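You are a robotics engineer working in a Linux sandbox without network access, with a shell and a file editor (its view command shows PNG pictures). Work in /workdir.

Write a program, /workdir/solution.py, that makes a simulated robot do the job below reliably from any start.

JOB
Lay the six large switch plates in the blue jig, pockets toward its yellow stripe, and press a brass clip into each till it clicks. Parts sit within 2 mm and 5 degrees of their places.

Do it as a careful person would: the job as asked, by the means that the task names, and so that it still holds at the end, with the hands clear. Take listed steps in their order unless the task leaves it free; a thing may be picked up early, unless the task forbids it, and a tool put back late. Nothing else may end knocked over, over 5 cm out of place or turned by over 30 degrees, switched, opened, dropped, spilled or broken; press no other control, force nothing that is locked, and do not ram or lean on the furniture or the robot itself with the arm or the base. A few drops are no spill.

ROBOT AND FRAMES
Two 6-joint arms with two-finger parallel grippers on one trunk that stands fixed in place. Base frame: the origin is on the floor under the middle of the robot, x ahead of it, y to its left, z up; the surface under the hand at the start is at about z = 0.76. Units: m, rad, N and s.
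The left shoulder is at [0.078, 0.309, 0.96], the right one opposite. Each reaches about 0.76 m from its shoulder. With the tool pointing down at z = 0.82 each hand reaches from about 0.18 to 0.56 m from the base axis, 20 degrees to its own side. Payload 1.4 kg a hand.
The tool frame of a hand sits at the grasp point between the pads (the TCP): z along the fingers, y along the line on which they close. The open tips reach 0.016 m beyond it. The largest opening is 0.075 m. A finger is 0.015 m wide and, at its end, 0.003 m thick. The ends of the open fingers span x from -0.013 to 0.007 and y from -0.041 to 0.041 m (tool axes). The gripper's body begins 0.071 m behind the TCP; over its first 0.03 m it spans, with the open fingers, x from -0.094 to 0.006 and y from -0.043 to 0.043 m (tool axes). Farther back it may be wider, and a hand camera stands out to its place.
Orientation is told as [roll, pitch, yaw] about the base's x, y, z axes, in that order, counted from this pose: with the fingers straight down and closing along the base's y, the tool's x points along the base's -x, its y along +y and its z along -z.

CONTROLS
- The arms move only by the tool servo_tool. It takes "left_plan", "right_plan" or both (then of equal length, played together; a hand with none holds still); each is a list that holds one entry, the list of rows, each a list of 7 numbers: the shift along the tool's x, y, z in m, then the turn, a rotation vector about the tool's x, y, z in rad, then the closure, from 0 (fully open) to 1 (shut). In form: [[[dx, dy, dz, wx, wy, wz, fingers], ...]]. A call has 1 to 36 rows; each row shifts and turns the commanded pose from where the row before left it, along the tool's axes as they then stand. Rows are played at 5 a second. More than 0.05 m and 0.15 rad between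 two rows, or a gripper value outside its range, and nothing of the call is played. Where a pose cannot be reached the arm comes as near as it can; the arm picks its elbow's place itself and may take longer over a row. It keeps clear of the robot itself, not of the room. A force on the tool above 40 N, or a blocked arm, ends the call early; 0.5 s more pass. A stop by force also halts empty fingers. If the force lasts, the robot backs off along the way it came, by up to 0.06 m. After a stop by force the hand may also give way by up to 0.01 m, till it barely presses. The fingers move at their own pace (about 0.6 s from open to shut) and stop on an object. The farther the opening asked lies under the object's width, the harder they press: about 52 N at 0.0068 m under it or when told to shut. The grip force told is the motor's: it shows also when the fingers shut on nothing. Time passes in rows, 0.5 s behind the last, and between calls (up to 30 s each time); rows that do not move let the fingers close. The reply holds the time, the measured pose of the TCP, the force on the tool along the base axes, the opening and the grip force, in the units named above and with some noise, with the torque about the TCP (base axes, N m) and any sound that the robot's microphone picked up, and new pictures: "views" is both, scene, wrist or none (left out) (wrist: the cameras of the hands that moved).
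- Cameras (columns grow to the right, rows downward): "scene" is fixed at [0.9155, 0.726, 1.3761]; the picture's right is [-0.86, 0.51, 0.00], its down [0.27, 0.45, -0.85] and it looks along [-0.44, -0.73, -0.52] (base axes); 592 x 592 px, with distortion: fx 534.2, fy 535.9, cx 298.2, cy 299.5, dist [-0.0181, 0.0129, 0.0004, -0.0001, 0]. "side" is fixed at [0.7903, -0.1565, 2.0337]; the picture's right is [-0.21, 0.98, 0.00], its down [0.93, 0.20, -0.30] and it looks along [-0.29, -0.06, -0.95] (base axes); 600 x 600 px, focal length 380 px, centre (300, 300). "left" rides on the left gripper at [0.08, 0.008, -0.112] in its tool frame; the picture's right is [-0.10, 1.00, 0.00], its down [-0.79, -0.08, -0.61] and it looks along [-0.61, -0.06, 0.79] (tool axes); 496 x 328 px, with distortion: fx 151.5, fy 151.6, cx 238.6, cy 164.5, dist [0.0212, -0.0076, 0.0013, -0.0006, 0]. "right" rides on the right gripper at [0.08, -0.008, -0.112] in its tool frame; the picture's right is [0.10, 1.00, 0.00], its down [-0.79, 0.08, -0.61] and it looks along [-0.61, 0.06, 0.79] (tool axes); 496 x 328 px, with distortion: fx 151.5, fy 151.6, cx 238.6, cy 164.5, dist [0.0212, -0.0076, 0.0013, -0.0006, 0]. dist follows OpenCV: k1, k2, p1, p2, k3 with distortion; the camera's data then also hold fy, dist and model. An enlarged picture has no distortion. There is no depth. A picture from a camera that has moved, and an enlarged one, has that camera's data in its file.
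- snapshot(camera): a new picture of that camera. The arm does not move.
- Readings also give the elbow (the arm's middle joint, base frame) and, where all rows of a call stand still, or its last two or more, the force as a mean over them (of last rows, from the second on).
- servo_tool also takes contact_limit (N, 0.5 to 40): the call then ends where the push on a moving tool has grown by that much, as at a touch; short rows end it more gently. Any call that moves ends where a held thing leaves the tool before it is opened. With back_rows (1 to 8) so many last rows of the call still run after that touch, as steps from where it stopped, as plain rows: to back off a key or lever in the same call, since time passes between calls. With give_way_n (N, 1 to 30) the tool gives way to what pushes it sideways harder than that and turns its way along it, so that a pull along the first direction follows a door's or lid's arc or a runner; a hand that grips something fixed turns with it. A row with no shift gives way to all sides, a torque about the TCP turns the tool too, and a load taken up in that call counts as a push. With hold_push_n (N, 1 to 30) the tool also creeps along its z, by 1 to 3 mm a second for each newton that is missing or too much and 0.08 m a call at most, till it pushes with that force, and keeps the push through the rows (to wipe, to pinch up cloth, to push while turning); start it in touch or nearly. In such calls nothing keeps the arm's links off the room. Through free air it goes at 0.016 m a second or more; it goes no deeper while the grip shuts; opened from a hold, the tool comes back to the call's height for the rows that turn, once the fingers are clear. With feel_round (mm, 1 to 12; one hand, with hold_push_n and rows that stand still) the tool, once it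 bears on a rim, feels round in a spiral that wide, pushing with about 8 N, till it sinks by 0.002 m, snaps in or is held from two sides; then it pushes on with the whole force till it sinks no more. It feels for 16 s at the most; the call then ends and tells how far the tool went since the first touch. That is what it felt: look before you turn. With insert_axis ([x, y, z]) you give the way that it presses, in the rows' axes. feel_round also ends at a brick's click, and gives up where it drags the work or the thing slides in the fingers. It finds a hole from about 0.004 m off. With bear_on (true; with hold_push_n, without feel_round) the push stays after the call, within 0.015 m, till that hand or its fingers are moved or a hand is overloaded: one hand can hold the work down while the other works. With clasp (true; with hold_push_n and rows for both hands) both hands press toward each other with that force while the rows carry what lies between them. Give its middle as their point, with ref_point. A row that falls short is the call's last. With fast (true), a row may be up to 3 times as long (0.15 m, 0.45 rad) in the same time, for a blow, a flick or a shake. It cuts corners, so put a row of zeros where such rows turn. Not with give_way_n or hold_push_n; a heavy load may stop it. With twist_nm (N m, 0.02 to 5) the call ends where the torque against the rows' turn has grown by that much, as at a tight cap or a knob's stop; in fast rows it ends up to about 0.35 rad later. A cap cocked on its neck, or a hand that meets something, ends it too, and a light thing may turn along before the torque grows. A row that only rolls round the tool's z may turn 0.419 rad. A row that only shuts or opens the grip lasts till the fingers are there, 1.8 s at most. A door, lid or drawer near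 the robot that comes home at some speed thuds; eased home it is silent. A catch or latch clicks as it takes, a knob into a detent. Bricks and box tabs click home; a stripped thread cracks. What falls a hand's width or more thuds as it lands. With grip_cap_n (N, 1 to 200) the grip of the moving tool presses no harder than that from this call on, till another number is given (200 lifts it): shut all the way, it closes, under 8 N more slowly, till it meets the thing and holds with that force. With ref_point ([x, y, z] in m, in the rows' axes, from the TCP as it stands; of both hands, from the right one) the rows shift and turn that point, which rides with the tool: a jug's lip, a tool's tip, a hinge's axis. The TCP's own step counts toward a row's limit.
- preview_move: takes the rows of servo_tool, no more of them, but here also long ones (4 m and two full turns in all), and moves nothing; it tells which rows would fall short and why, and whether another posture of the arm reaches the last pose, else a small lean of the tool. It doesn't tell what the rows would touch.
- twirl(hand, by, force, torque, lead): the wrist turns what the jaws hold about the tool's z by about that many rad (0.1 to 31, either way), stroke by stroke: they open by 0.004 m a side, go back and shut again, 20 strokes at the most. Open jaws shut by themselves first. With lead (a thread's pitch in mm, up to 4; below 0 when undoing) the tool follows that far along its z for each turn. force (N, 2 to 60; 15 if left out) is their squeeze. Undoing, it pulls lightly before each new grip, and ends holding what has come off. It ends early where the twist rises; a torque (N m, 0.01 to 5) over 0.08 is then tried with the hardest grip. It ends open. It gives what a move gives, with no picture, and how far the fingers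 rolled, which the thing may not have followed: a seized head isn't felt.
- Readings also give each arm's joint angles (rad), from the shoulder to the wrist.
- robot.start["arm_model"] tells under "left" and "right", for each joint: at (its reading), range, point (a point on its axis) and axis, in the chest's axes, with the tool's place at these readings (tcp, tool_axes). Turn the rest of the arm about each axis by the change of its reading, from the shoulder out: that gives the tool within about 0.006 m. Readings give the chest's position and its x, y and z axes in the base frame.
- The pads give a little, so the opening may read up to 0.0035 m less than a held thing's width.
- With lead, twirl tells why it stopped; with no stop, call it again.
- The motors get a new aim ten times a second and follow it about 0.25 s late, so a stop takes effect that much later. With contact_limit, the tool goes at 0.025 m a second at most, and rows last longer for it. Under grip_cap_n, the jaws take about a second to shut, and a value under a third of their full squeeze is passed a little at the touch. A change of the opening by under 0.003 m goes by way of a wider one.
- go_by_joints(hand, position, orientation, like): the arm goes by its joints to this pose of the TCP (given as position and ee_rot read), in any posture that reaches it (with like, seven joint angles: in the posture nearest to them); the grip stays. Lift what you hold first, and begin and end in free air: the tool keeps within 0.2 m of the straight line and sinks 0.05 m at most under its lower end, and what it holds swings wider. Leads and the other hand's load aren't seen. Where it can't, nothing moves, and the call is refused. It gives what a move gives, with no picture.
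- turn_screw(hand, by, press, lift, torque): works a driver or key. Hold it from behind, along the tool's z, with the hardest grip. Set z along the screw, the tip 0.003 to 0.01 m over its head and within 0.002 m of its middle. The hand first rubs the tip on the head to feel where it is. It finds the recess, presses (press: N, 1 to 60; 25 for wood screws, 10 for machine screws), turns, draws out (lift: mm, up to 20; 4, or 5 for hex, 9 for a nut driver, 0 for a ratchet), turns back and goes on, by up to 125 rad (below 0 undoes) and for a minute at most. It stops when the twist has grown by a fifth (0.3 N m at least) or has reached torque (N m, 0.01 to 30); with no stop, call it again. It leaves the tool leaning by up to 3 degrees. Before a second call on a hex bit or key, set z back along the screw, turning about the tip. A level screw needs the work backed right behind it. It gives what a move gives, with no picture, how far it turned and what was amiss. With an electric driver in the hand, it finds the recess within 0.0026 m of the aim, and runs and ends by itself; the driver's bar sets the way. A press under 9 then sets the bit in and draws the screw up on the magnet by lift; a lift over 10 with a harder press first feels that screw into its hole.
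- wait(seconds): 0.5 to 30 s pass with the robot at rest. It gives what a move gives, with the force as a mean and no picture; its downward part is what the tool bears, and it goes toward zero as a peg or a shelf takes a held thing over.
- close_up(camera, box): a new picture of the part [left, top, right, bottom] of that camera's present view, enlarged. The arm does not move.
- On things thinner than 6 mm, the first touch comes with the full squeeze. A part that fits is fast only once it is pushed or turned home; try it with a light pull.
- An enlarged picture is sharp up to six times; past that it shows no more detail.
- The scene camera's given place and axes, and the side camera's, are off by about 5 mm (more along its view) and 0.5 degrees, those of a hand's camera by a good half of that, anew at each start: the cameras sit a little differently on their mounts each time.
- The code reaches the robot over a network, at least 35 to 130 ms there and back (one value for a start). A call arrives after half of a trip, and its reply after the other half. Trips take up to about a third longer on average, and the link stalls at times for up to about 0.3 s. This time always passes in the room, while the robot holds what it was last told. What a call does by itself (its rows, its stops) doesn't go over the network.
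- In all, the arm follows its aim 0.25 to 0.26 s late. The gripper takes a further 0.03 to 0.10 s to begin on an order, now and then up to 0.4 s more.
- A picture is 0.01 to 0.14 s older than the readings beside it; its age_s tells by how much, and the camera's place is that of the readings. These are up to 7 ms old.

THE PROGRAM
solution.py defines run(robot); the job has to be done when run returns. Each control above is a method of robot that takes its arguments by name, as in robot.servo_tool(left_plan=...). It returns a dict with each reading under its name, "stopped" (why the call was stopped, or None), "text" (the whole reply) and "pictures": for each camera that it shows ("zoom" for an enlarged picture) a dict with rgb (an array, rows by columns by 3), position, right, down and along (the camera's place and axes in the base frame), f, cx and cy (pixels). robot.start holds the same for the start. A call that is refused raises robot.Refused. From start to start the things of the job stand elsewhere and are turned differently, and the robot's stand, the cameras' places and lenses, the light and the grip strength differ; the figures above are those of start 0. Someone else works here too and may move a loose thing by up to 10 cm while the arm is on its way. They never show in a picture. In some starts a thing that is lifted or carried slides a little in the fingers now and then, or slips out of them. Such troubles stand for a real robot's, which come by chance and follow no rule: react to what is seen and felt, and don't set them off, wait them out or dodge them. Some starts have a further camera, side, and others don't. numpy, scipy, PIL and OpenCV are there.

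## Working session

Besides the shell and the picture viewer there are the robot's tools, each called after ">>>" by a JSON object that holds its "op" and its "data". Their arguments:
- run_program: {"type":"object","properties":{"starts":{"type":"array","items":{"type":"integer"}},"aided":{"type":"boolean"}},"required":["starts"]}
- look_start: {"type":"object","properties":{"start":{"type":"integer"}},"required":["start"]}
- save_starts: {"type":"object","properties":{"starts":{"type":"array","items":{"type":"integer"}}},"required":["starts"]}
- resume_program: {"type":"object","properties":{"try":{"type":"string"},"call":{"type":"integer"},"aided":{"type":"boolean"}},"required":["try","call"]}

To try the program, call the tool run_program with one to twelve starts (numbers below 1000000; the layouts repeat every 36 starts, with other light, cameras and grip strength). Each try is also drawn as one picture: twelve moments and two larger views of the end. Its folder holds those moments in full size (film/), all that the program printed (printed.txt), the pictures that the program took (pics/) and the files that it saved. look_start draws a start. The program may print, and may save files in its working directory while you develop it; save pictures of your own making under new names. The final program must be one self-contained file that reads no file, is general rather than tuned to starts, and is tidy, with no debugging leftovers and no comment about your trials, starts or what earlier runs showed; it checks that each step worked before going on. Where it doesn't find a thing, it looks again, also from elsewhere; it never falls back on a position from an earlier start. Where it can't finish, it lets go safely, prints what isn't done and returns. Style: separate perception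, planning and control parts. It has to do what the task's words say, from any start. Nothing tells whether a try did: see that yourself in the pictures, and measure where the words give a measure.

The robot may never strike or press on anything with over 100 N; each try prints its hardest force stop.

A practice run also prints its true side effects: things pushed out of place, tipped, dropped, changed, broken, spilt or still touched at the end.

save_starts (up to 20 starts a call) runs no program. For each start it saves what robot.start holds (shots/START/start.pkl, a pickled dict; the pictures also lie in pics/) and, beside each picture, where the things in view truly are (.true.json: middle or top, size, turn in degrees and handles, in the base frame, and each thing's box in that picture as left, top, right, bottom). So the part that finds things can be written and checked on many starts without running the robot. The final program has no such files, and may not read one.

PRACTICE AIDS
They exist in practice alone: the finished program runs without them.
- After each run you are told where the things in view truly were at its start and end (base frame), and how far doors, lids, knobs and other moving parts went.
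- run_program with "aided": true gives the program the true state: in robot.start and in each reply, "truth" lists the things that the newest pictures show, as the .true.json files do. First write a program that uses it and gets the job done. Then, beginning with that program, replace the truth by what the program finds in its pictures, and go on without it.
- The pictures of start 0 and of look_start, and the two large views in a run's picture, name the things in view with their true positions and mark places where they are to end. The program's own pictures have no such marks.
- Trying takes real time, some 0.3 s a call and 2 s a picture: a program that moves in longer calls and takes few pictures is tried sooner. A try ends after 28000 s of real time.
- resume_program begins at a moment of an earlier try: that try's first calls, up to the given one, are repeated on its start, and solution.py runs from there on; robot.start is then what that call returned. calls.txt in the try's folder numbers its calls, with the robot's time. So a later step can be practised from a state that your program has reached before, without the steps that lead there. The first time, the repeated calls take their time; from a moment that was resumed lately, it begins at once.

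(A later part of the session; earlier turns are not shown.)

```bash
cd /workdir && cat src/d_ctl.py
```

```text
# ======================================================================
# Control of one arm
# ======================================================================

def read_pose(position, angles):
    return make_pose(position, Rotation.from_euler("xyz", angles).as_matrix() @ POINTING_DOWN)


def camera_pose(shot):
    axes = np.column_stack([shot["right"], shot["down"], shot["along"]])
    return make_pose(shot["position"], Rotation.from_matrix(axes).as_matrix())


def between(a, b, step, turn):
    """Poses on the straight way from a to b, ending with b."""
    change = step_between(a, b)
    count = int(np.ceil(max(np.linalg.norm(change[:3]) / step, np.linalg.norm(change[3:]) / turn, 1e-6)))
    return [nudged(a, change * (i + 1) / count) for i in range(count)]


class Arm:
    """One arm with its hand and camera.  Poses are actual ones unless called nominal."""

    # How far friction makes each joint trail its aim, and the lead that gets it to take a small step.
    LAG = np.array([3.7, 15.5, 10.0, 10.0, 9.5, 6.8]) * 1e-3
    BREAKAWAY = np.array([4.5, 17.0, 9.0, 8.0, 8.0, 5.8]) * 1e-3
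    MOST_ROWS = 36

    def __init__(self, robot, name):
        self.robot, self.name = robot, name
        self.side = 1 if name == "left" else -1
        self.lens = robot.start["pictures"][name]
        self.aim = read_pose(robot.start[name + "_position"], robot.start[name + "_ee_rot"])
        self.model = ArmModel(self.side, inverse(self.aim) @ camera_pose(self.lens))
        self.q, self.play = self.model.solve(self.aim), np.zeros(6)
        self.opening, self.closure = robot.start[name + "_opening"], 0.0
        self.mount_doubt = 8 * MM
        self.lift, self.clicked = 0.0, False

    @property
    def pose(self):
        return self.model.actual(self.q, self.play)

    def read(self, reply):
        q = self.model.solve(read_pose(reply[self.name + "_position"], reply[self.name + "_ee_rot"]))
        self.play = np.clip(self.play + (q - self.q) / 0.004, -1, 1)
        self.q, self.opening, self.lift = q, reply[self.name + "_opening"], reply[self.name + "_force"][2]
        self.clicked |= "click" in reply["text"]

    def look(self, points, margin=0.0):
        """An enlarged picture that shows these points with some margin round them."""
        camera = self.pose @ self.model.mount
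        local = carry(inverse(camera), points)
        depth = np.maximum(local[:, 2:], 0.02)
        pixels = local[:, :2] / depth * self.lens["f"] + (self.lens["cx"], self.lens["cy"])
        border = margin / depth * self.lens["f"]
        frame = np.array(self.lens["rgb"].shape[1::-1], float)
        low, high = (pixels - border).min(0).clip(0, frame), (pixels + border).max(0).clip(0, frame)
        size = frame * np.clip(((high - low) / frame).max(), 1 / 6, 0.9)
        corner = np.clip((low + high - size) / 2, 0, frame - size)
        shot = self.robot.close_up(camera=self.name, box=[*map(float, corner), *map(float, corner + size)])
        picture = Picture(shot["pictures"]["zoom"], camera)
        picture.hide_hand(self.pose, self.opening, self.mount_doubt)
        return picture

    def play_rows(self, aims, rest=0, **options):
        """Send the motors through nominal poses, then rest for some rows; gives the last reply."""
        steps, last = [], self.aim
        for aim in aims:
            for pose in between(last, aim, 0.048, 0.145):
                steps.append(step_between(last, pose))
                last = pose
        rows = [[*map(float, step), float(self.closure)] for step in steps + [np.zeros(6)] * rest]
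        for first in range(0, len(rows), self.MOST_ROWS):
            options[self.name + "_plan"] = [rows[first:first + self.MOST_ROWS]]
            reply = self.robot.servo_tool(**options)
            self.read(reply)
            if reply["stopped"] or "out of reach" in reply["text"]:
                self.aim = self.model.nominal(self.q)
                raise Setback(f"the {self.name} arm stopped: {reply['stopped'] or 'out of reach'}")
        self.aim = last
        return reply

    def follow(self, joints, rest=1, **options):
        """Go through these motor angles, aiming ahead of each joint by its lag."""
        aims, at = [], self.q
        for q in joints:
            aims.append(self.model.nominal(q + self.LAG * np.clip((q - at) / 0.003, -1, 1)))
            at = np.clip(at, q - 0.003, q + 0.003)
        return self.play_rows(aims, rest, **options)

    def swing(self, q):
        """Go by the joints, for long moves high above the table."""
        count = int(np.abs(q - self.q) @ (12, 12, 9, 7, 7, 6)) + 1
        self.follow([self.q + (q - self.q) * (i + 1) / count for i in range(count)])

    def travel(self, *poses, step=0.03, rest=1):
        """Go along straight lines through these poses."""
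        way, last = [], self.pose
        for pose in poses:
            way += between(last, pose, step, 0.12)
            last = pose
        self.follow([self.model.motors(pose) for pose in way], rest)

    def rise(self, clearance):
        """Lift the hand that far above the table, drawing it in where the arm is stretched."""
        lack = clearance - lowest_point(self.model, self.pose)
        if lack > 5 * MM:
            self.travel(plan_lift(self.model, self.pose, lack), rest=0)

    def set_opening(self, opening, rest=2):
        self.closure = float(np.clip(1 - opening / FULL_OPENING, 0, 1))
        self.play_rows([], rest)

    def press(self, start, depth):
        """Push down by aiming `depth` under a nominal pose; the soft joints turn that into force."""
        self.play_rows(between(self.aim, raised(start, -depth), 3 * MM, 0.05), rest=1)

    def relax(self):
        """Aim where the arm is, so that it stops pushing."""
        self.play_rows(between(self.aim, self.model.nominal(self.q), 8 * MM, 0.05))

    def settle(self, target, tolerance, tries=8):
        """Work the sticking joints until the fingertips are within `tolerance` of the target.

        The tolerance is six numbers: along the base axes and about them.
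        """
        tip = make_pose((0, 0, TIP_Z))
        push = np.ones(6)
        for attempt in range(tries + 1):
            miss = self.miss(self.pose @ tip, target @ tip) / tolerance
            if np.abs(miss).max() < 1 or attempt == tries:
                break
            here = self.model.actual(self.q) @ tip
            jacobian = np.column_stack([self.miss(here, self.model.actual(self.q + 1e-4 * axis) @ tip) / 1e-4
                                        for axis in np.eye(6)]) / np.asarray(tolerance)[:, None]
            change = self.fewest_joints(jacobian, miss)
            before = self.q
            self.play_rows([self.model.nominal(self.q + change + self.BREAKAWAY * np.sign(change) * push)], rest=1)
            stuck = (change != 0) & (np.abs(self.q - before) < 0.001)
            push = np.where(stuck, push + 0.2, 1.0)
            DBG('settle', name=self.name, change=change, moved=self.q - before, miss=miss * tolerance, push=push)
        return np.abs(miss).max()

    @staticmethod
    def miss(pose, target):
        return np.r_[target[:3, 3] - pose[:3, 3], Rotation.from_matrix(target[:3, :3] @ pose[:3, :3].T).as_rotvec()]

    def fewest_joints(self, jacobian, miss):
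        """The joint change that best removes the miss, given that every joint moved adds scatter."""
        scatter = ((jacobian * np.array([2, 4, 3.5, 3, 2.5, 2.5]) * 1e-3) ** 2).sum(0)
        best, best_cost = np.zeros(6), np.inf
        for chosen in itertools.product((False, True), repeat=6):
            chosen = np.array(chosen)
            if chosen.any():
                change = np.zeros(6)
                change[chosen] = np.linalg.lstsq(jacobian[:, chosen], miss, rcond=None)[0]
                cost = ((miss - jacobian @ change) ** 2).sum() + 0.3 * scatter[chosen].sum()
                if cost < best_cost:
                    best, best_cost = change, cost
        return best
```

```bash
cd /workdir && cat src/e_job.py
```

```text
# ======================================================================
# The job
# ======================================================================

class Bench:
    """What is known of the work place, and the moves of the empty hands that find it out."""

    # Views for calibration: place along the jig toward the arm's side, span, tilt, turn, roll.
    CALIBRATION_VIEWS = ((0.04, 0.30, 0, 0.5, 0.0), (0.05, 0.25, 0, -0.6, 0.15), (0.0, 0.26, 0.5, 0.0, 0.0),
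                         (-0.08, 0.25, 0.6, 0.3, 0.0), (-0.03, 0.24, 0.1, 0.9, -0.2), (0.05, 0.22, 0, 1.4, 0.0),
                         (0.06, 0.21, 0, 0.6, 0.0))

    def __init__(self, robot):
        self.arms = [Arm(robot, "left"), Arm(robot, "right")]
        self.calibration = Calibration([arm.model for arm in self.arms])
        self.clutter = Clutter()
        self.loose = []
        self.seated = {PLATE: set(), CLIP: set()}

    @property
    def jig(self):
        return self.calibration.jig

    def obstacles(self, but=None):
        boxes = [(raised(self.jig, -JIG_SIZE[2]), JIG_SIZE)]
        boxes += [(self.jig @ seat_pose(kind, slot), kind.size) for kind in self.seated for slot in self.seated[kind]]
        return Obstacles(boxes + [(part.pose, part.kind.size) for part in self.loose if part is not but])

    def park(self, arm):
        if np.abs(arm.q - park_joints(arm.side)).max() > 0.1:
            arm.rise(0.08)
            arm.swing(park_joints(arm.side))

    def fly(self, arm, pose):
        """Take an empty hand to a pose above the things on the table, with the other arm out of the way."""
        for other in self.arms:
            if other is not arm:
                self.park(other)
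        q = arm.model.motors(pose)
        for clearance in (0.04, 0.06, 0.09, 0.12):
            arm.rise(clearance)
            way = [arm.model.actual(arm.q + (q - arm.q) * share) for share in np.linspace(0.1, 0.9, 9)]
            if min(lowest_point(arm.model, step) for step in way) > 0.034:
                break
        arm.swing(q)

    def find_jig(self, arm):
        for x, y in ((0.42, 0.0), (0.42, 0.12), (0.42, -0.12), (0.55, 0.0), (0.34, 0.0)):
            point = np.array([x, y, TABLE_Z])
            pose = plan_view(arm.model, point, 0.34, turn=0.3 * arm.side, clearance=0.12)
            if pose is not None:
                self.fly(arm, pose)
                picture = arm.look([point], 0.22)
                fit = find_jig(picture)
                DBG('findjig', picture=picture, fit=fit, edges=jig_edges())
                if fit:
                    self.calibration.add_jig(arm.model, arm.q, arm.play, picture, fit.pose)
                    self.calibration.solve([arm.model])
                    return
        raise Setback("the jig is not to be seen")

    def view_jig(self, arm):
        known = len(self.calibration.jig_views[arm.model]) > 2
        picture = arm.look(carry(self.jig, JIG_CORNERS), 0.015 if known else 0.05)
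        fit = fit_jig(picture, self.jig)
        DBG('jig', picture=picture, fit=fit, edges=jig_edges())
        if fit.score > 0.8 and fit.seen > 0.4:
            self.calibration.add_jig(arm.model, arm.q, arm.play, picture, fit.pose)
            self.calibration.solve([arm.model])

    def view_fingertips(self, arm):
        """Look at the fingertips with the jig's blue face behind them."""
        for along, back in ((0.04, 0.008), (0.02, 0.0), (0.05, 0.016), (0.0, 0.008)):
            point = carry(self.jig, (-back, along * arm.side, 0))
            poses = [view_pose(arm.model, point, yaw_of(self.jig), tilt, 0.195, 30 * DEG) for tilt in (0, 0.15, 0.3)]
            self.fly(arm, next((pose for pose in poses if arm.model.slack(pose) > 0.02), poses[-1]))
            self.view_jig(arm)
            views = []
            for opening in (0.02, 0.062):
                arm.set_opening(opening, rest=4)
                picture = arm.look(carry(arm.pose, fingertip_points(arm.opening)), 0.012)
                pixels = find_fingertips(picture, self.jig)
                DBG('tips', picture=picture, pixels=pixels, opening=arm.opening, name=arm.name)
                if pixels is not None:
                    views.append((arm.opening, picture, pixels))
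            if len(views) == 2:
                for view in views:
                    self.calibration.add_tips(arm.model, *view)
                self.calibration.solve([arm.model])
                if np.abs(self.calibration.misses(arm.model, self.jig)[-2:]).max() < 4:
                    arm.mount_doubt = 0.4 * MM
                    return
                self.calibration.tip_views[arm.model].clear()
        raise Setback(f"the {arm.name} camera does not show its fingertips")

    def touch_jig(self, arm):
        """Rest the fingertips on the jig on both sides of a slot, to learn how far they reach."""
        rest = self.jig @ make_pose((0, 1.5 * SLOT_PITCH * arm.side, TIP_Z), hand_rotation(0))
        if not reaches(arm.model, rest):
            return
        arm.closure = 1 - (SLOT_PITCH - 3 * MM) / FULL_OPENING
        self.fly(arm, plan_lift(arm.model, rest, 0.03))
        arm.travel(raised(rest, 6 * MM), step=8 * MM)
        arm.travel(raised(rest, -6 * MM), step=2 * MM)
        picture = arm.look(carry(rest, [(0, 0, TIP_Z)]), 0.07)
        fit = track_jig(picture, self.jig, ())
        DBG('touch', picture=picture, fit=fit, edges=jig_edges(), tip=carry(inverse(fit.pose) @ arm.pose, (0, 0, TIP_Z)), by_model=carry(inverse(self.jig) @ arm.pose, (0, 0, TIP_Z)), lift=arm.lift)
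        if fit.score > 0.8 and arm.pose[2, 3] > rest[2, 3] - 4 * MM:
            self.calibration.add_jig(arm.model, arm.q, arm.play, picture, fit.pose)
            self.calibration.add_touch(arm.model, picture, fit.pose)
        arm.closure = 0.0
        arm.rise(0.04)

    def calibrate(self):
        """Learn the jig's place, and where each hand and its camera truly are."""
        for arm in self.arms:
            self.find_jig(arm)
            for number, (along, span, tilt, turn, roll) in enumerate(self.CALIBRATION_VIEWS):
                if number == 3:
                    self.view_fingertips(arm)
                point = carry(self.jig, (0, along * arm.side, 0))
                pose = plan_view(arm.model, point, span, tilt, turn * arm.side, roll * arm.side)
                if pose is not None:
                    self.fly(arm, pose)
                    self.view_jig(arm)
            self.touch_jig(arm)
            self.calibration.solve(self.calibration.models[:self.arms.index(arm) + 1])
        DBG('cal', jig=self.jig, errors=[a.model.errors for a in self.arms], misses=[[round(float(abs(x).max()), 1) for x in self.calibration.misses(a.model, self.jig)] for a in self.arms])

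    def examine(self, arm, point, span, margin, half, **view):
        """Look at the table within `half` of a point and bring the list of loose parts up to date."""
        pose = plan_view(arm.model, point, span, **view)
        if pose is None:
            return []
        arm.closure = 0.0
        self.fly(arm, pose)
        picture = arm.look([point], margin)
        seen = []
        for kind in (PLATE, CLIP):
            if len(self.seated[kind]) < len(SLOTS):
                for fit in find_parts(picture, kind, point[:2], half):
                    if (np.abs(carry(inverse(self.jig), fit.pose[:3, 3])[:2]) > JIG_SIZE[:2] / 2).any():
                        seen.append(self.note(kind, fit.pose))
        self.clutter.add(picture, [carry(part.pose, part.kind.corners) for part in seen])
        DBG('examine', picture=picture, point=point, fits=[dict(kind=p.kind.name, pose=p.pose, score=0, seen=0) for p in seen])
        return seen

    def note(self, kind, pose):
        """The loose part at this pose, newly listed if it was not known."""
        part = next((p for p in self.loose if p.kind is kind and distance(p.pose, pose) < kind.size[1]), None)
        if part is None:
            part = Part(kind, pose)
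            self.loose.append(part)
        part.pose = levelled(pose, part.pose, kind.period)
        return part

    def missing(self, kind):
        return len(SLOTS) - len(self.seated[kind]) - sum(part.kind is kind for part in self.loose)

    def survey(self, shift=0.0):
        for arm in reversed(self.arms):
            for point in survey_points(arm.model, shift):
                self.examine(arm, point, 0.30, 0.09, 0.14)

    def search(self, kind, place, attempt):
        """Look for missing parts, first round a place and then everywhere."""
        nearby = [place + rot_z(attempt + angle) @ (out, 0, 0)
                  for out, angle in ((0, 0), (0.075, 0), (0.075, np.pi / 2), (0.075, np.pi), (0.075, -np.pi / 2))]
        views = [(min(self.arms, key=lambda arm: np.linalg.norm(place - arm.model.base)), point) for point in nearby]
        views += [(arm, point) for arm in self.arms for point in survey_points(arm.model, (attempt + 1) % 3 - 1)]
        for arm, point in views:
            self.examine(arm, point, 0.30, 0.09, 0.14, turn=0.3 * (attempt % 3 - 1))
            if self.missing(kind) <= 0:
                return


class Job:
    """The moves that handle the parts."""

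    CARRY_HEIGHT = {PLATE: 0.028, CLIP: 0.034}

    def __init__(self, robot):
        self.bench = Bench(robot)
        self.arm_of = {arm.model: arm for arm in self.bench.arms}
        self.last_place = None

    def plan(self, kind):
        bench = self.bench
        slots = [slot for slot in SLOTS if slot not in bench.seated[kind] and (kind is PLATE or slot in bench.seated[PLATE])]
        grasps = {part: {model: plan_grasps(model, part, bench.obstacles(but=part)) for model in self.arm_of}
                  for part in bench.loose if part.kind is kind}
        return plan_move(list(self.arm_of), grasps, slots, bench.jig, free_spots(kind, bench.obstacles(), bench.clutter))

    def confirm(self, arm, part):
        """Look closely at a part; tells whether it and its neighbours lie as they were known."""
        bench, before, count = self.bench, part.pose, len(self.bench.loose)
        self.last_place = np.r_[before[:2, 3], TABLE_Z]
        if part not in bench.examine(arm, self.last_place, 0.22, 0.055, 0.05, angle=20 * DEG):
            bench.loose.remove(part)
            raise Setback(f"a {part.kind.name} is no longer where it was")
        change = step_between(before, part.pose)
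        return count == len(bench.loose) and np.abs(change[:2]).max() < 6 * MM and abs(change[5]) < 0.15

    def pick(self, arm, part, grasp):
        """Take hold of a part; gives its pose in the tool frame."""
        kind, hold = part.kind, grasp.hold
        arm.closure = 1 - (grasp.width + 2 * grasp.gap) / FULL_OPENING
        self.bench.fly(arm, plan_lift(arm.model, backed_off(part.pose @ hold, HOVER), 0.025))
        arm.travel(backed_off(part.pose @ hold, HOVER), step=0.012)
        picture = arm.look(carry(part.pose, kind.corners), 0.008)
        steps = np.arange(-3, 4) * MM
        guesses = around(part.pose, steps, steps, [0], [0], [0], (-0.06, 0, 0.06))
        fit = fit_best(picture, kind, guesses, LYING * (1, 1, 0.5 if kind is PLATE else 0.1, 1, 1, 1), count=2)
        DBG('hover', picture=picture, fit=fit, kind=kind, was=part.pose)
        if fit.score < 0.6:
            raise Setback(f"the {kind.name} is not under the hand")
        part.pose = levelled(fit.pose, part.pose, kind.period)
        tool = part.pose @ hold
        lateral = min(grasp.gap / 3, 1.5 * MM)
        arm.settle(backed_off(tool, HOVER), (lateral, lateral, 4 * MM, 0.03, 0.03, 0.02), 4)
        arm.travel(tool, step=0.006)
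        if arm.settle(tool, (2 * MM, 2 * MM, 0.8 * MM, 0.02, 0.02, 0.03), 5) > 2.5:
            raise Setback(f"the fingers do not get down beside the {kind.name}")
        held = inverse(arm.pose) @ part.pose
        arm.set_opening(0, rest=3)
        DBG('grip', miss=arm.miss(arm.pose, tool), opening=arm.opening, width=grasp.width, z=part.pose[2, 3])
        if not -4.5 * MM < arm.opening - grasp.width < 1.5 * MM:
            raise Setback(f"the fingers did not close on the {kind.name}")
        return squared(held, grasp.quarter)

    def release(self, arm, width):
        arm.relax()
        arm.set_opening(width + 7 * MM)
        arm.travel(backed_off(arm.pose, HOVER), step=5 * MM, rest=0)

    def measure(self, arm, move, held):
        """From one picture: the held part's pose in the tool frame, and the pose of its goal."""
        bench, kind, goal = self.bench, move.part.kind, move.goal
        frame = goal if move.slot is None else bench.jig @ slot_pose(move.slot)
        picture = arm.look(np.r_[carry(frame, PLATE.corners), carry(arm.pose @ held, kind.corners)], 0.018)
        fit = fit_held(picture, kind, arm.pose @ held, move.grasp.quarter)
        DBG('held', picture=picture, fit=fit, kind=kind, was=arm.pose @ held, tool=arm.pose)
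        if move.slot is not None:
            jig = track_jig(picture, bench.jig, bench.seated[PLATE], [carry(fit.pose, kind.corners)])
            DBG('track', picture=picture, fit=jig, edges=jig_edges(bench.seated[PLATE]), was=bench.jig)
            goal = jig.pose @ inverse(bench.jig) @ goal
        return inverse(arm.pose) @ fit.pose, goal

    def put_down(self, arm, move, held):
        held, goal = self.measure(arm, move, held)
        tool = goal @ inverse(held)
        arm.travel(raised(tool, 6 * MM), step=8 * MM, rest=0)
        arm.travel(raised(tool, -3 * MM), step=2 * MM)
        move.part.pose = levelled(arm.pose @ held, goal, 2 * np.pi)
        move.part.failed.clear()
        self.bench.loose.append(move.part)
        self.release(arm, move.grasp.width)

    def insert(self, arm, move, held):
        """Work the held part into its seat; gives the part's pose in the tool frame."""
        kind = move.part.kind
        for attempt in range(5):
            held, seat = self.measure(arm, move, held)
            ways = plan_insertions(arm.model, kind, seat, held)
            if not ways:
                break
            way = ways[attempt // 2 % len(ways)]
            arm.travel(plan_lift(arm.model, way[0], 4 * MM), way[0], step=8 * MM)
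            arm.settle(way[0], (1 * MM, 1 * MM, 2 * MM, 0.03, 0.02, 0.012), 3)
            arm.travel(*way[1:], step=2.5 * MM)
            held, seat = self.measure(arm, move, held)
            off = step_between(seat, arm.pose @ held)
            DBG('inserted', kind=kind, off=off * 1e3, attempt=attempt, lift=arm.lift, clicked=arm.clicked, slot=move.slot)
            if np.abs(off[:2]).max() < 1.7 * MM:
                return held
            arm.relax()
            arm.travel(plan_lift(arm.model, arm.pose, 0.012), step=4 * MM)
        raise Setback(f"the {kind.name} does not go into its seat")

    def press_home(self, arm):
        """Push down ever harder until the clip clicks."""
        arm.relax()
        start = arm.aim
        for depth in np.arange(8, 60, 4) * MM:
            if arm.clicked or arm.lift > 33:
                break
            arm.press(start, depth)
            DBG('press', depth=depth, lift=arm.lift, z=arm.pose[2, 3], clicked=arm.clicked)
        return arm.clicked

    def inspect(self, arm, kind, slot):
        """Tell whether the part under the hand sits in its seat."""
        bench = self.bench
        arm.closure = 0.0
        arm.travel(plan_lift(arm.model, arm.pose, 0.02))
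        picture = arm.look(carry(bench.jig @ slot_pose(slot), PLATE.corners), 0.02)
        seat = seat_pose(kind, slot)
        jig = track_jig(picture, bench.jig, bench.seated[PLATE], [carry(bench.jig @ seat, kind.corners)])
        fit = fit_part(picture, kind, jig.pose @ seat, np.r_[[2 * MM] * 3, 0.08, 0.05, 0.05])
        off = step_between(jig.pose @ seat, fit.pose)
        DBG('inspect', picture=picture, fit=fit, kind=kind, off=off * 1e3, slot=slot)
        return fit.score > 0.6 and np.abs(carry(inverse(jig.pose @ seat) @ fit.pose, kind.corners) - kind.corners).max() < 2.5 * MM

    def make(self, move):
        bench, arm, part, grasp = self.bench, self.arm_of[move.model], move.part, move.grasp
        kind = part.kind
        DBG('move', kind=kind, arm=arm.name, grasp=(grasp.quarter, grasp.tilt, grasp.ahead, grasp.gap), cost=move.cost, slot=move.slot, pose=part.pose, goal=move.goal)
        part.failed.append((arm.side, grasp.quarter))
        held = self.pick(arm, part, grasp)
        bench.loose.remove(part)
        try:
            arm.travel(*plan_carry(arm.model, arm.pose, move.goal @ inverse(held), TABLE_Z + self.CARRY_HEIGHT[kind] - move.goal[2, 3]))
            if move.slot is None:
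                return self.put_down(arm, move, held)
            arm.clicked = False
            held = self.insert(arm, move, held)
            if kind is CLIP and not self.press_home(arm):
                raise Setback("the clip did not click")
        finally:
            self.last_place = np.r_[(arm.pose @ held)[:2, 3], TABLE_Z]
        self.release(arm, grasp.width)
        if not self.inspect(arm, kind, move.slot) and kind is PLATE:
            raise Setback(f"the {kind.name} does not sit in its seat")
        bench.seated[kind].add(move.slot)

    def recover(self):
        for arm in self.bench.arms:
            if arm.closure > 0:
                self.release(arm, arm.opening)
                arm.closure = 0.0
                arm.rise(0.04)

    def place_all(self, kind):
        bench, searches = self.bench, 0
        for _ in range(30):
            if len(bench.seated[kind]) == len(SLOTS if kind is PLATE else bench.seated[PLATE]):
                return
            try:
                move = self.plan(kind)
                if move is None or bench.missing(kind) > 0 and self.last_place is not None:
                    if searches == 3:
                        return
                    place, self.last_place = self.last_place, None
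                    bench.search(kind, bench.jig[:3, 3] if place is None else place, searches)
                    searches += move is None
                elif self.confirm(self.arm_of[move.model], move.part):
                    self.make(move)
            except Setback as setback:
                DBG('setback', text=str(setback))
                print(f"Setback: {setback}.")
                self.recover()

    def work(self):
        self.bench.calibrate()
        self.bench.survey()
        for kind in (PLATE, CLIP):
            self.place_all(kind)
        for arm in self.bench.arms:
            self.bench.park(arm)


def run(robot):
    job = Job(robot)
    job.work()
    print({kind.name: sorted(slots) for kind, slots in job.bench.seated.items()})
```

```bash
cd /workdir && cat src/b_see.py
```

```text
# ======================================================================
# Perception
# ======================================================================

def line_edges(start, end, pieces, trim, normal=(0, 0, 1), facing=0.0):
    """Pieces of an edge, given in mm, that shows where its face is turned to the camera.

    Each piece is a row of start, end, the face's normal and the least facing.
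    """
    start, end = np.array(start, float), np.array(end, float)
    along = (end - start) / np.linalg.norm(end - start)
    stops = np.linspace(start + along * trim, end - along * trim, pieces + 1) * MM
    return [np.r_[a, b, normal, facing] for a, b in zip(stops, stops[1:])]


def rectangle_edges(x0, x1, half_y, z, pieces, trim, walls=0, facing=0.0, y=0.0):
    """Edges of a level rectangle; `walls` is 1 or -1 where they border outer or inner walls."""
    corners = [(x1, y - half_y, z), (x1, y + half_y, z), (x0, y + half_y, z), (x0, y - half_y, z)]
    outward = np.array([(1, 0, 0), (0, 1, 0), (-1, 0, 0), (0, -1, 0)])
    edges = []
    for i in range(4):
        normal = walls * outward[i] if walls else (0, 0, 1)
        edges += line_edges(corners[i], corners[(i + 1) % 4], pieces[1 - i % 2], trim, normal, facing)
    return edges


@dataclass(eq=False)
class Kind:
    """A kind of part: its size, the turn that maps it on itself, and its edges."""
    name: str
    size: np.ndarray
    period: float
    seat_depth: float
    edges: np.ndarray

    @property
    def corners(self):
        return box_corners(self.size[0] / 2, self.size[1] / 2, 0, self.size[2])


def plate_edges():
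    return np.array(rectangle_edges(-28, 28, 12.5, 10, (8, 4), 2)
                    + rectangle_edges(-27.5, 27.5, 12.3, 0, (8, 4), 2, walls=1, facing=0.15)
                    + rectangle_edges(-1.4, 20.7, 7.1, 10, (5, 4), 1))


def clip_edges():
    edges = rectangle_edges(5, 10.5, 6.5, 12, (2, 4), 0.6) + rectangle_edges(-10.5, -5, 6.5, 12, (2, 4), 0.6)
    edges += rectangle_edges(-10.5, 10.5, 6.5, 0, (6, 4), 1, walls=1, facing=0.1)
    for sx, sy in itertools.product((-1, 1), repeat=2):
        for normal in ((sx, 0, 0), (0, sy, 0)):
            edges += line_edges((sx * 10.5, sy * 6.5, 0), (sx * 10.5, sy * 6.5, 11), 2, 1, normal, 0.1)
    return np.array(edges)


PLATE = Kind("plate", np.array([56, 25, 10]) * MM, 2 * np.pi, 4 * MM, plate_edges())
CLIP = Kind("clip", np.array([21, 13, 12]) * MM, np.pi, 5 * MM, clip_edges())
CLIP_IN_PLATE = make_pose((9.65 * MM, 0, PLATE.size[2] - CLIP.seat_depth))

SLOTS = range(6)
SLOT_PITCH = 42 * MM
JIG_SIZE = np.array([90, 275.2, 12]) * MM
JIG_CORNERS = box_corners(JIG_SIZE[0] / 2, JIG_SIZE[1] / 2, -JIG_SIZE[2], 0)
JIG_OUTLINE = rectangle_edges(-45, 45, 137.6, 0, (6, 24), 6) + rectangle_edges(31.8, 41.2, 120.5, 0, (1, 24), 1)


def slot_pose(slot):
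    """Where a plate sits in the jig's frame."""
    return make_pose((0, (slot - 2.5) * SLOT_PITCH, -PLATE.seat_depth))


def seat_pose(kind, slot):
    """Where a part of either kind belongs in the jig's frame."""
    return slot_pose(slot) if kind is PLATE else slot_pose(slot) @ CLIP_IN_PLATE


def jig_edges(filled=()):
    """Edges of the jig, with those of plates in the slots that are filled."""
    edges = JIG_OUTLINE + rectangle_edges(-45, 45, 137.6, -12, (6, 24), 6, walls=1, facing=0.2)
    for slot in SLOTS:
        y = slot_pose(slot)[1, 3] / MM
        if slot in filled:
            edges += rectangle_edges(-28, 28, 12.5, 6, (4, 2), 2, y=y)
        else:
            edges += rectangle_edges(-28.5, 28.5, 13.05, 0, (4, 2), 2, walls=-1, facing=0.3, y=y)
    return np.array(edges)


class Picture:
    """An enlarged picture, the pose it was taken from, and what the hand hides in it."""

    def __init__(self, shot, pose):
        self.rgb = np.ascontiguousarray(shot["rgb"])
        self.focal, self.centre = shot["f"], np.array([shot["cx"], shot["cy"]]) - 0.5
        self.pose = pose
        self.soft = cv2.GaussianBlur(np.sqrt(self.rgb.astype(np.float32) / 255), (0, 0), 0.7)
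        self.hidden = np.ones(self.rgb.shape[:2], np.uint8)
        self.hidden[2:-2, 2:-2] = 0

    def project(self, points):
        local = carry(inverse(self.pose), points)
        return local[..., :2] / np.maximum(local[..., 2:], 1e-3) * self.focal + self.centre

    def silhouette(self, solids, margin):
        """Mask of some convex solids, each given by its corners, widened by `margin` pixels."""
        mask = np.zeros_like(self.hidden)
        for corners in solids:
            hull = cv2.convexHull(np.round(self.project(corners).clip(-1e4, 1e4)).astype(np.int32))
            cv2.fillConvexPoly(mask, hull, 1)
            cv2.polylines(mask, [hull], True, 1, 2 * int(margin) + 1)
        return mask

    def hide_hand(self, tool, opening, doubt):
        solids = [box_corners(0.05, 0.08, -0.09, -0.058) + (-0.04, 0, 0)]
        for side in (-1, 1):
            for pair in zip(FINGER_SECTIONS, FINGER_SECTIONS[1:]):
                solids.append([(x, side * (opening / 2 + y), z) for z, thickness, back in pair
                               for x in (TIP_FRONT, back) for y in (0, thickness)])
        self.hidden |= self.silhouette([carry(tool, solid) for solid in solids], 2 + doubt * self.focal / 0.14)

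    def sample(self, image, pixels, outside=0):
        pixels = pixels.astype(np.float32)
        return cv2.remap(image, pixels[..., 0], pixels[..., 1], cv2.INTER_LINEAR, borderValue=outside)

    def colours(self):
        """How much each pixel is jig blue, and how much brass or yellow, from 0 to 1."""
        red, green, blue = cv2.split(cv2.GaussianBlur(self.rgb.astype(np.float32), (0, 0), 0.8))
        blueness, yellowness = (blue - red) / (blue + 15), (green - blue) / (red + 15)
        return np.dstack([(blueness - 0.3) / 0.15 + 0.5, (yellowness - 0.25) / 0.1 + 0.5]).clip(0, 1)


@dataclass
class Fit:
    """A fitted pose, the share of its edges in view, and the share of those that was confirmed."""
    pose: np.ndarray
    score: float
    seen: float


def find_edges(image, hidden, ends, reach):
    """For each projected piece of edge: the nearest clear image edge, its normal and weight."""
    along = ends[:, 1] - ends[:, 0]
    normal = along[:, ::-1] * (1, -1) / (np.linalg.norm(along, axis=1, keepdims=True) + 1e-9)
    radius = int(2 * reach + 2)
    steps = np.arange(-radius - 1, radius + 2)
    stations = ends[:, None, 0] + along[:, None] * ((np.arange(7) + 0.5) / 7)[:, None]
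    grid = (stations[:, :, None] + normal[:, None, None] * steps[:, None]).reshape(-1, len(steps), 2)
    grid = grid.astype(np.float32)
    profile = cv2.remap(image, grid[..., 0], grid[..., 1], cv2.INTER_LINEAR, borderMode=cv2.BORDER_REPLICATE)
    profile = profile.reshape(len(ends), 7, len(steps), -1).mean(1)
    covered = cv2.remap(hidden, grid[..., 0], grid[..., 1], cv2.INTER_NEAREST, borderValue=1)
    covered = covered.reshape(len(ends), 7, -1).any(1)[:, 1:-1]
    slope, steps = np.linalg.norm(profile[:, 2:] - profile[:, :-2], axis=2), steps[1:-1]
    peak = np.zeros(slope.shape, bool)
    peak[:, 1:-1] = (slope[:, 1:-1] >= slope[:, 2:]) & (slope[:, 1:-1] > slope[:, :-2])
    peak &= ~covered
    best = np.argmax(peak * np.sqrt(slope) * np.exp(-0.5 * (steps / reach) ** 2), 1).clip(1, len(steps) - 2)
    rows = np.arange(len(ends))
    before, at, after = (slope[rows, best + i] for i in (-1, 0, 1))
    offset = steps[best] + np.clip(0.5 * (before - after) / (before - 2 * at + after - 1e-9), -0.5, 0.5)
    in_view = ~covered[:, radius]
    weight = np.clip(at / 0.03, 0, 1) ** 2 * peak[rows, best] * in_view
    return ends.mean(1) + normal * offset[:, None], normal, weight, in_view


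def fit_edges(picture, edges, start, spread, reaches, prior=None, image=None, covers=()):
    """Align a model's edges with the picture, held to `prior` by six standard deviations."""
    image = picture.soft if image is None else image
    prior = start if prior is None else prior
    hidden = picture.hidden | picture.silhouette(covers, 3)
    view, stiffness, pose = inverse(picture.pose), np.asarray(spread, float) ** -2, start
    for reach in reaches:
        middles = (edges[:, :3] + edges[:, 3:6]) / 2
        sight = carry(inverse(pose), picture.pose[:3, 3]) - middles
        shown = (sight * edges[:, 6:9]).sum(1) > edges[:, 9] * np.linalg.norm(sight, axis=1)
        if not shown.any():
            return Fit(pose, 0.0, 0.0)
        middles = middles[shown]
        ends = picture.project(carry(pose, edges[shown, :6].reshape(-1, 2, 3)))
        target, normal, weight, in_view = find_edges(image, hidden, ends, reach)
        scale = max(reach / 2.5, 0.5)
        for _ in range(4):
            local = carry(view @ pose, middles)
            miss = ((picture.project(carry(pose, middles)) - target) * normal).sum(1)
            pull = np.c_[normal, -(normal * local[:, :2]).sum(1) / local[:, 2]] * picture.focal / local[:, 2:]
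            pull = pull @ (view @ pose)[:3, :3]
            jacobian = np.c_[pull, np.cross(middles, pull)]
            weighted = jacobian.T * weight / (scale ** 2 + miss ** 2) / 4
            pose = nudged(pose, -np.linalg.solve(weighted @ jacobian + np.diag(stiffness),
                                                 weighted @ miss + stiffness * step_between(prior, pose)))
    confirmed = (np.sqrt(weight) * (np.abs(miss) < 1.0)).sum()
    return Fit(pose, confirmed / max(in_view.sum(), 1), in_view.mean())


def edge_field(image, valid, blur):
    """Direction of an image's edges as a doubled angle, near 1 in length where they are clear."""
    image = cv2.GaussianBlur(image, (0, 0), blur)
    down, across = cv2.Sobel(image, -1, 0, 1) * blur / 8, cv2.Sobel(image, -1, 1, 0) * blur / 8
    dd, da, aa = (down * down).sum(2), (down * across).sum(2), (across * across).sum(2)
    valid = cv2.erode(valid.astype(np.uint8), np.ones((5, 5), np.uint8)) > 0
    noise = max(0.004, 3 * np.sqrt(np.median((dd + aa)[valid]))) if valid.any() else 1.0
    directions = np.dstack([aa - dd, -2 * da]) * (valid / (dd + aa + noise ** 2))[..., None]
    return cv2.GaussianBlur(directions.astype(np.float32), (0, 0), blur)


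class Overhead:
    """A square of a level plane as seen in a picture; rows run along x, columns along y."""

    def __init__(self, picture, centre, half, z, cell):
        self.picture, self.cell = picture, cell
        reach = int(half / cell)
        rows, columns = np.mgrid[-reach:reach + 1, -reach:reach + 1] * cell
        self.points = np.dstack([rows + centre[0], columns + centre[1], np.full(rows.shape, z)])
        self.pixels = picture.project(self.points)
        self.valid = picture.sample(picture.hidden.astype(np.float32), self.pixels, 1) < 0.01

    def warp(self, image):
        return self.picture.sample(image, self.pixels)

    def peaks(self, score, spacing, count):
        """The cells where a score is highest, at least `spacing` apart, with that score."""
        score = score.astype(np.float32)
        for _ in range(count):
            row, column = map(int, np.unravel_index(score.argmax(), score.shape))
            yield (row, column), score[row, column]
            cv2.circle(score, (column, row), int(spacing / self.cell), -1.0, -1)

    def search(self, features, stencil, yaws, spacing, count):
        """The best matches of a stencil, each as score and pose."""
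        size, half = len(features), len(stencil(0, self.cell)) // 2
        padded = (fft.next_fast_len(size + 2 * half, True),) * 2
        spectrum = fft.rfft2(features.astype(np.float32), padded, axes=(0, 1))
        scores = []
        for yaw in yaws:
            template = fft.rfft2(stencil(yaw, self.cell)[::-1, ::-1].astype(np.float32), padded, axes=(0, 1))
            scores.append(fft.irfft2((spectrum * template).sum(2), padded)[half:half + size, half:half + size])
        scores = np.array(scores)
        return [(score, make_pose(self.points[cell], rot_z(yaws[scores[:, cell[0], cell[1]].argmax()])))
                for cell, score in self.peaks(scores.max(0), spacing, count)]


def jig_stencil(yaw, cell):
    half = int(0.165 / cell)
    x, y, _ = np.moveaxis(np.dstack([*(np.mgrid[-half:half + 1, -half:half + 1] * cell),
                                     np.zeros((2 * half + 1,) * 2)]) @ rot_z(yaw), 2, 0)
    body = (abs(x) < JIG_SIZE[0] / 2) & (abs(y) < JIG_SIZE[1] / 2)
    stripe = (abs(x - 0.0365) < 0.008) & (abs(y) < 0.12)
    around = (abs(x) < JIG_SIZE[0] / 2 + 0.02) & (abs(y) < JIG_SIZE[1] / 2 + 0.02) & ~body
    return np.dstack([(body & ~stripe) * 1.0 - around, 3.0 * stripe]) / body.sum()


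def outline_stencil(kind):
    """Stencil of the edges on a part's top face."""
    top = kind.edges[kind.edges[:, 8] == 1]

    def stencil(yaw, cell):
        half = int(np.hypot(*kind.size[:2]) / 2 / cell) + 2
        starts, ends = top[:, :3] @ rot_z(yaw).T, top[:, 3:6] @ rot_z(yaw).T
        doubled = 2 * np.arctan2(*(ends - starts)[:, 1::-1].T)
        template = np.zeros((2 * half + 1, 2 * half + 1, 2))
        for share in (np.arange(6) + 0.5) / 6:
            cells = np.round((starts + share * (ends - starts))[:, :2] / cell).astype(int) + half
            np.add.at(template, tuple(cells.T), np.c_[np.cos(doubled), np.sin(doubled)])
        return template / (6 * len(top))
    return stencil


def fit_jig(picture, guess):
    """The empty jig, which may be some centimetres from the guess."""
    spread = np.r_[[0.03] * 3, [0.1] * 3]
    masks = cv2.GaussianBlur(picture.colours(), (0, 0), 1.5)
    guess = fit_edges(picture, np.array(JIG_OUTLINE), guess, spread, (20, 14, 10, 7, 5, 3), image=masks).pose
    return fit_edges(picture, jig_edges(), guess, spread, (5, 3, 2, 1.5, 1.2))


def track_jig(picture, guess, filled, covers=()):
    """The jig in a close view, where it is within a few millimetres of the guess."""
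    reach = 2 * MM * picture.focal / np.linalg.norm(picture.pose[2, 3] - guess[2, 3])
    return fit_edges(picture, jig_edges(filled), guess, [1.5 * MM] * 3 + [0.005] * 3,
                     np.geomspace(max(reach, 2), 1.3, 5), covers=covers)


def find_jig(picture):
    """The jig, found by its colours anywhere before the robot, or None."""
    z = TABLE_Z + JIG_SIZE[2]
    overhead = Overhead(picture, (0.45, 0), 0.4, z, 4 * MM)
    features = overhead.warp(picture.colours()) * overhead.valid[..., None]
    (score, guess), = overhead.search(features, jig_stencil, np.arange(0, 360, 4) * DEG, 0, 1)
    if score < 0.4:
        return None
    fit = fit_jig(picture, guess)
    return fit if fit.score > 0.7 and fit.seen > 0.5 else None


def brassiness(picture, pose):
    """How well a clip at this pose stands out in brass against what is round it, from 0 to 1."""
    corners = [carry(pose, CLIP.corners)]
    scale = picture.focal * MM / np.linalg.norm(pose[:3, 3] - picture.pose[:3, 3])
    inside, near, far = (picture.silhouette(corners, margin * scale) > 0 for margin in (0, 2, 6))
    brass, shown = picture.colours()[..., 1], picture.hidden == 0
    if (inside & shown).sum() < 0.3 * inside.sum() + 1:
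        return 0.0
    contrast = brass[inside & shown].mean() - brass[far & ~near & shown].sum() / (far & ~near).sum()
    return float(np.clip(contrast / 0.4, 0, 1))


# Standard deviations of a part's pose where it lies on a known level face.
LYING = np.array([5 * MM, 5 * MM, 1.5 * MM, 0.008, 0.008, 0.15])


def fit_part(picture, kind, guess, spread=LYING, slack=1.5 * MM, prior=None, covers=()):
    """Refine the pose of a part that is within about `slack` of the guess."""
    reach = slack * picture.focal / np.linalg.norm(guess[:3, 3] - picture.pose[:3, 3])
    reaches = np.geomspace(max(reach, 2), 1.3, 5)
    return fit_edges(picture, kind.edges, guess, spread, reaches, prior, covers=covers)


def around(pose, *choices):
    """All poses got by nudging one with up to six lists of steps, one list for each axis."""
    steps = np.array(list(itertools.product(*choices, *[[0.0]] * (6 - len(choices)))))
    changes = np.tile(np.eye(4), (len(steps), 1, 1))
    changes[:, :3, :3], changes[:, :3, 3] = Rotation.from_rotvec(steps[:, 3:]).as_matrix(), steps[:, :3]
    return pose @ changes


def fit_best(picture, kind, guesses, spread=LYING, count=3, covers=()):
    """Fit a part from those few of many guessed poses whose edges suit the picture best."""
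    scale = picture.focal * MM / np.linalg.norm(guesses[0, :3, 3] - picture.pose[:3, 3])
    directions = edge_field(picture.soft, picture.hidden == 0, max(0.8, 0.45 * scale))
    turns, places = guesses[:, :3, :3], guesses[:, None, :3, 3]
    starts, ends, normals = (np.einsum("nij,ej->nei", turns, kind.edges[:, i:i + 3]) for i in (0, 3, 6))
    sight = picture.pose[:3, 3] - places - starts
    shown = (sight * normals).sum(2) > kind.edges[:, 9] * np.linalg.norm(sight, axis=2)
    starts, ends = picture.project(starts + places), picture.project(ends + places)
    doubled = 2 * np.arctan2(*np.moveaxis(ends - starts, 2, 0))
    found = picture.sample(directions, (starts + ends) / 2)
    agreement = (found[..., 0] * np.cos(doubled) + found[..., 1] * np.sin(doubled)) * shown
    scores = agreement.sum(1) / np.sqrt(shown.sum(1) + 10)
    fits, corners = [], np.einsum("nij,ej->nei", turns, kind.corners) + places
    for _ in range(count):
        best = scores.argmax()
        fits.append(fit_part(picture, kind, guesses[best], spread, 1 * MM, covers=covers))
        scores[np.abs(corners - corners[best]).max((1, 2)) < 3 * MM] = -np.inf
    return max(fits, key=lambda fit: fit.score)


def fit_held(picture, kind, guess, quarter):
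    """Refine the pose of a part in the fingers, which close along its y axis if `quarter` is even."""
    axis = 1 - quarter % 2
    spread = np.array([2 * MM, 2 * MM, 0.5 * MM, 0.01, 0.01, 0.01])
    spread[axis], spread[3 + axis] = 0.4 * MM, 0.03
    return fit_part(picture, kind, guess, spread, 1.5 * MM)


def plate_candidates(picture, centre, half, floor):
    overhead = Overhead(picture, centre, half + 0.03, floor + PLATE.size[2], 1 * MM)
    edges = edge_field(overhead.warp(picture.soft), overhead.valid, 0.8)
    calm = np.clip(1.6 - 2 * cv2.blur(np.linalg.norm(edges, axis=2), (25, 25)), 0, 1)
    steps = np.arange(-3, 4) * 1.2 * MM
    for score, pose in overhead.search(edges * calm[..., None], outline_stencil(PLATE), np.arange(0, 360, 5) * DEG, 0.012, 8):
        if score > 0.15:
            yield around(raised(pose, -PLATE.size[2]), steps, steps, [0], [0], [0], (-0.05, 0, 0.05, np.pi))


def clip_candidates(picture, centre, half, floor):
    overhead = Overhead(picture, centre, half + 0.02, floor + CLIP.size[2] / 2, 1 * MM)
    brass = overhead.warp(picture.colours()[..., 1])
    blobs = cv2.GaussianBlur(brass, (0, 0), 6) - cv2.GaussianBlur(brass, (0, 0), 16)
    steps = np.arange(-5, 6) * MM
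    for cell, score in overhead.peaks(blobs, 0.012, 8):
        if score > 0.2:
            start = make_pose((*overhead.points[cell][:2], floor))
            yield around(start, steps, steps, [0], [0], [0], np.arange(0, 180, 10) * DEG)


def find_parts(picture, kind, centre, half, floor=TABLE_Z):
    """Upright parts of a kind within about `half` of a place, the surest first."""
    candidates = plate_candidates if kind is PLATE else clip_candidates
    fits = [fit_best(picture, kind, guesses, count=2) for guesses in candidates(picture, centre, half, floor)]
    for fit in fits:
        fit.score *= brassiness(picture, fit.pose) if kind is CLIP else 1
    found = []
    for fit in sorted(fits, key=lambda fit: -fit.score):
        if fit.score > 0.7 and fit.seen > 0.8 and all(distance(fit.pose, f.pose) > kind.size[1] for f in found):
            found.append(fit)
    return found


class Clutter:
    """A map of where the table has looked plain, apart from the parts found on it."""

    CENTRE, HALF, CELL = np.array([0.45, 0.0]), 0.55, 2 * MM

    def __init__(self):
        self.level = np.ones((2 * int(self.HALF / self.CELL) + 1,) * 2, np.float32)

    def add(self, picture, solids):
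        overhead = Overhead(picture, self.CENTRE, self.HALF, TABLE_Z, self.CELL)
        image = cv2.GaussianBlur(picture.soft, (0, 0), 1.0)
        contrast = np.abs(cv2.Laplacian(image, -1, ksize=5)).max(2) * (picture.silhouette(solids, 10) == 0)
        level = overhead.warp(cv2.dilate(contrast, np.ones((3, 3))))
        near = np.linalg.norm(overhead.points - picture.pose[:3, 3], axis=2) < 0.45
        self.level = np.where(overhead.valid & near, np.minimum(self.level, level), self.level)

    def at(self, points):
        """The share of some points of the table that did not look plain."""
        cells = np.round((points[:, :2] - self.CENTRE) / self.CELL).astype(int) + len(self.level) // 2
        return (self.level[tuple(cells.clip(0, len(self.level) - 1).T)] > 0.5).mean()


def find_fingertips(picture, jig):
    """Pixels of the two fingertips against the jig, left one first, or None."""
    face = [(x, y, 0) for x in (-0.04, 0.027) for y in (-0.12, 0.12)]
    backdrop = picture.silhouette([carry(jig, face)], 0)
    fingers = cv2.morphologyEx((picture.colours()[..., 0] < 0.5) * backdrop, cv2.MORPH_OPEN, np.ones((3, 3)))
    count, labels, stats, _ = cv2.connectedComponentsWithStats(fingers)
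    if count < 3:
        return None
    tips = []
    for label in 1 + np.argsort(stats[1:, cv2.CC_STAT_AREA])[-2:]:
        top = stats[label, cv2.CC_STAT_TOP]
        column = np.nonzero(labels[top:top + 4] == label)[1].mean()
        if top < 4 or not backdrop[top - 4, int(column)]:
            return None
        tips.append((column, top - 0.5))
    return np.array(sorted(tips))


def fingertip_points(opening):
    """The points of the tool that `find_fingertips` sees."""
    return np.array([(TIP_FRONT, side * (opening / 2 + 1.6 * MM), TIP_Z) for side in (-1, 1)])


class Calibration:
    """Fits both arm models and the jig's place to views of the jig and of the fingertips."""

    def __init__(self, models):
        self.models = models
        self.jig_views = {model: [] for model in models}
        self.tip_views = {model: [] for model in models}
        self.touch_views = {model: [] for model in models}
        self.jig = None

    def add_jig(self, model, q, play, picture, pose):
        self.jig_views[model].append((q, play, inverse(picture.pose) @ pose))
        if self.jig is None:
            self.jig = make_pose((*pose[:2, 3], TABLE_Z + JIG_SIZE[2]), rot_z(yaw_of(pose)))

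    def add_tips(self, model, opening, picture, pixels):
        self.tip_views[model].append((opening, (pixels - picture.centre) / picture.focal))

    def add_touch(self, model, picture, pose):
        """Note a view of the jig taken while the fingertips rest on it."""
        self.touch_views[model].append(inverse(pose) @ picture.pose)

    def misses(self, model, jig):
        """How far the model misses each of its views, in standard deviations."""
        mount, misses = model.mount, []
        for q, play, seen in self.jig_views[model]:
            miss = step_between(jig, model.actual(q, play) @ mount @ seen)
            misses.append(miss / (0.4 * MM, 0.4 * MM, 0.5 * MM, 0.002, 0.004, 0.0015))
        for camera in self.touch_views[model]:
            misses.append(carry(camera @ inverse(mount), [(0, 0, TIP_Z)])[:, 2] / (0.2 * MM))
        for opening, rays in self.tip_views[model]:
            local = carry(inverse(mount), fingertip_points(opening))
            misses.append((local[:, :2] / local[:, 2:] - rays).ravel() / 0.001)
        return misses

    def solve(self, models):
        count = len(ArmModel.TYPICAL)
        start = self.jig

        def residuals(x):
            self.jig = nudged(start, (x[0] * 0.01, x[1] * 0.01, 0, 0, 0, x[2] * 0.02))
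            terms = [x[3:]]
            for model, errors in zip(models, x[3:].reshape(-1, count)):
                model.errors = ArmModel.TYPICAL + errors * ArmModel.SPREAD
                terms += [miss / (1 + (miss / 3) ** 2) ** 0.25 for miss in self.misses(model, self.jig)]
            return np.concatenate(terms)

        x = np.concatenate([np.zeros(3)] + [(m.errors - ArmModel.TYPICAL) / ArmModel.SPREAD for m in models])
        residuals(least_squares(residuals, x, max_nfev=25, ftol=1e-4).x)
```

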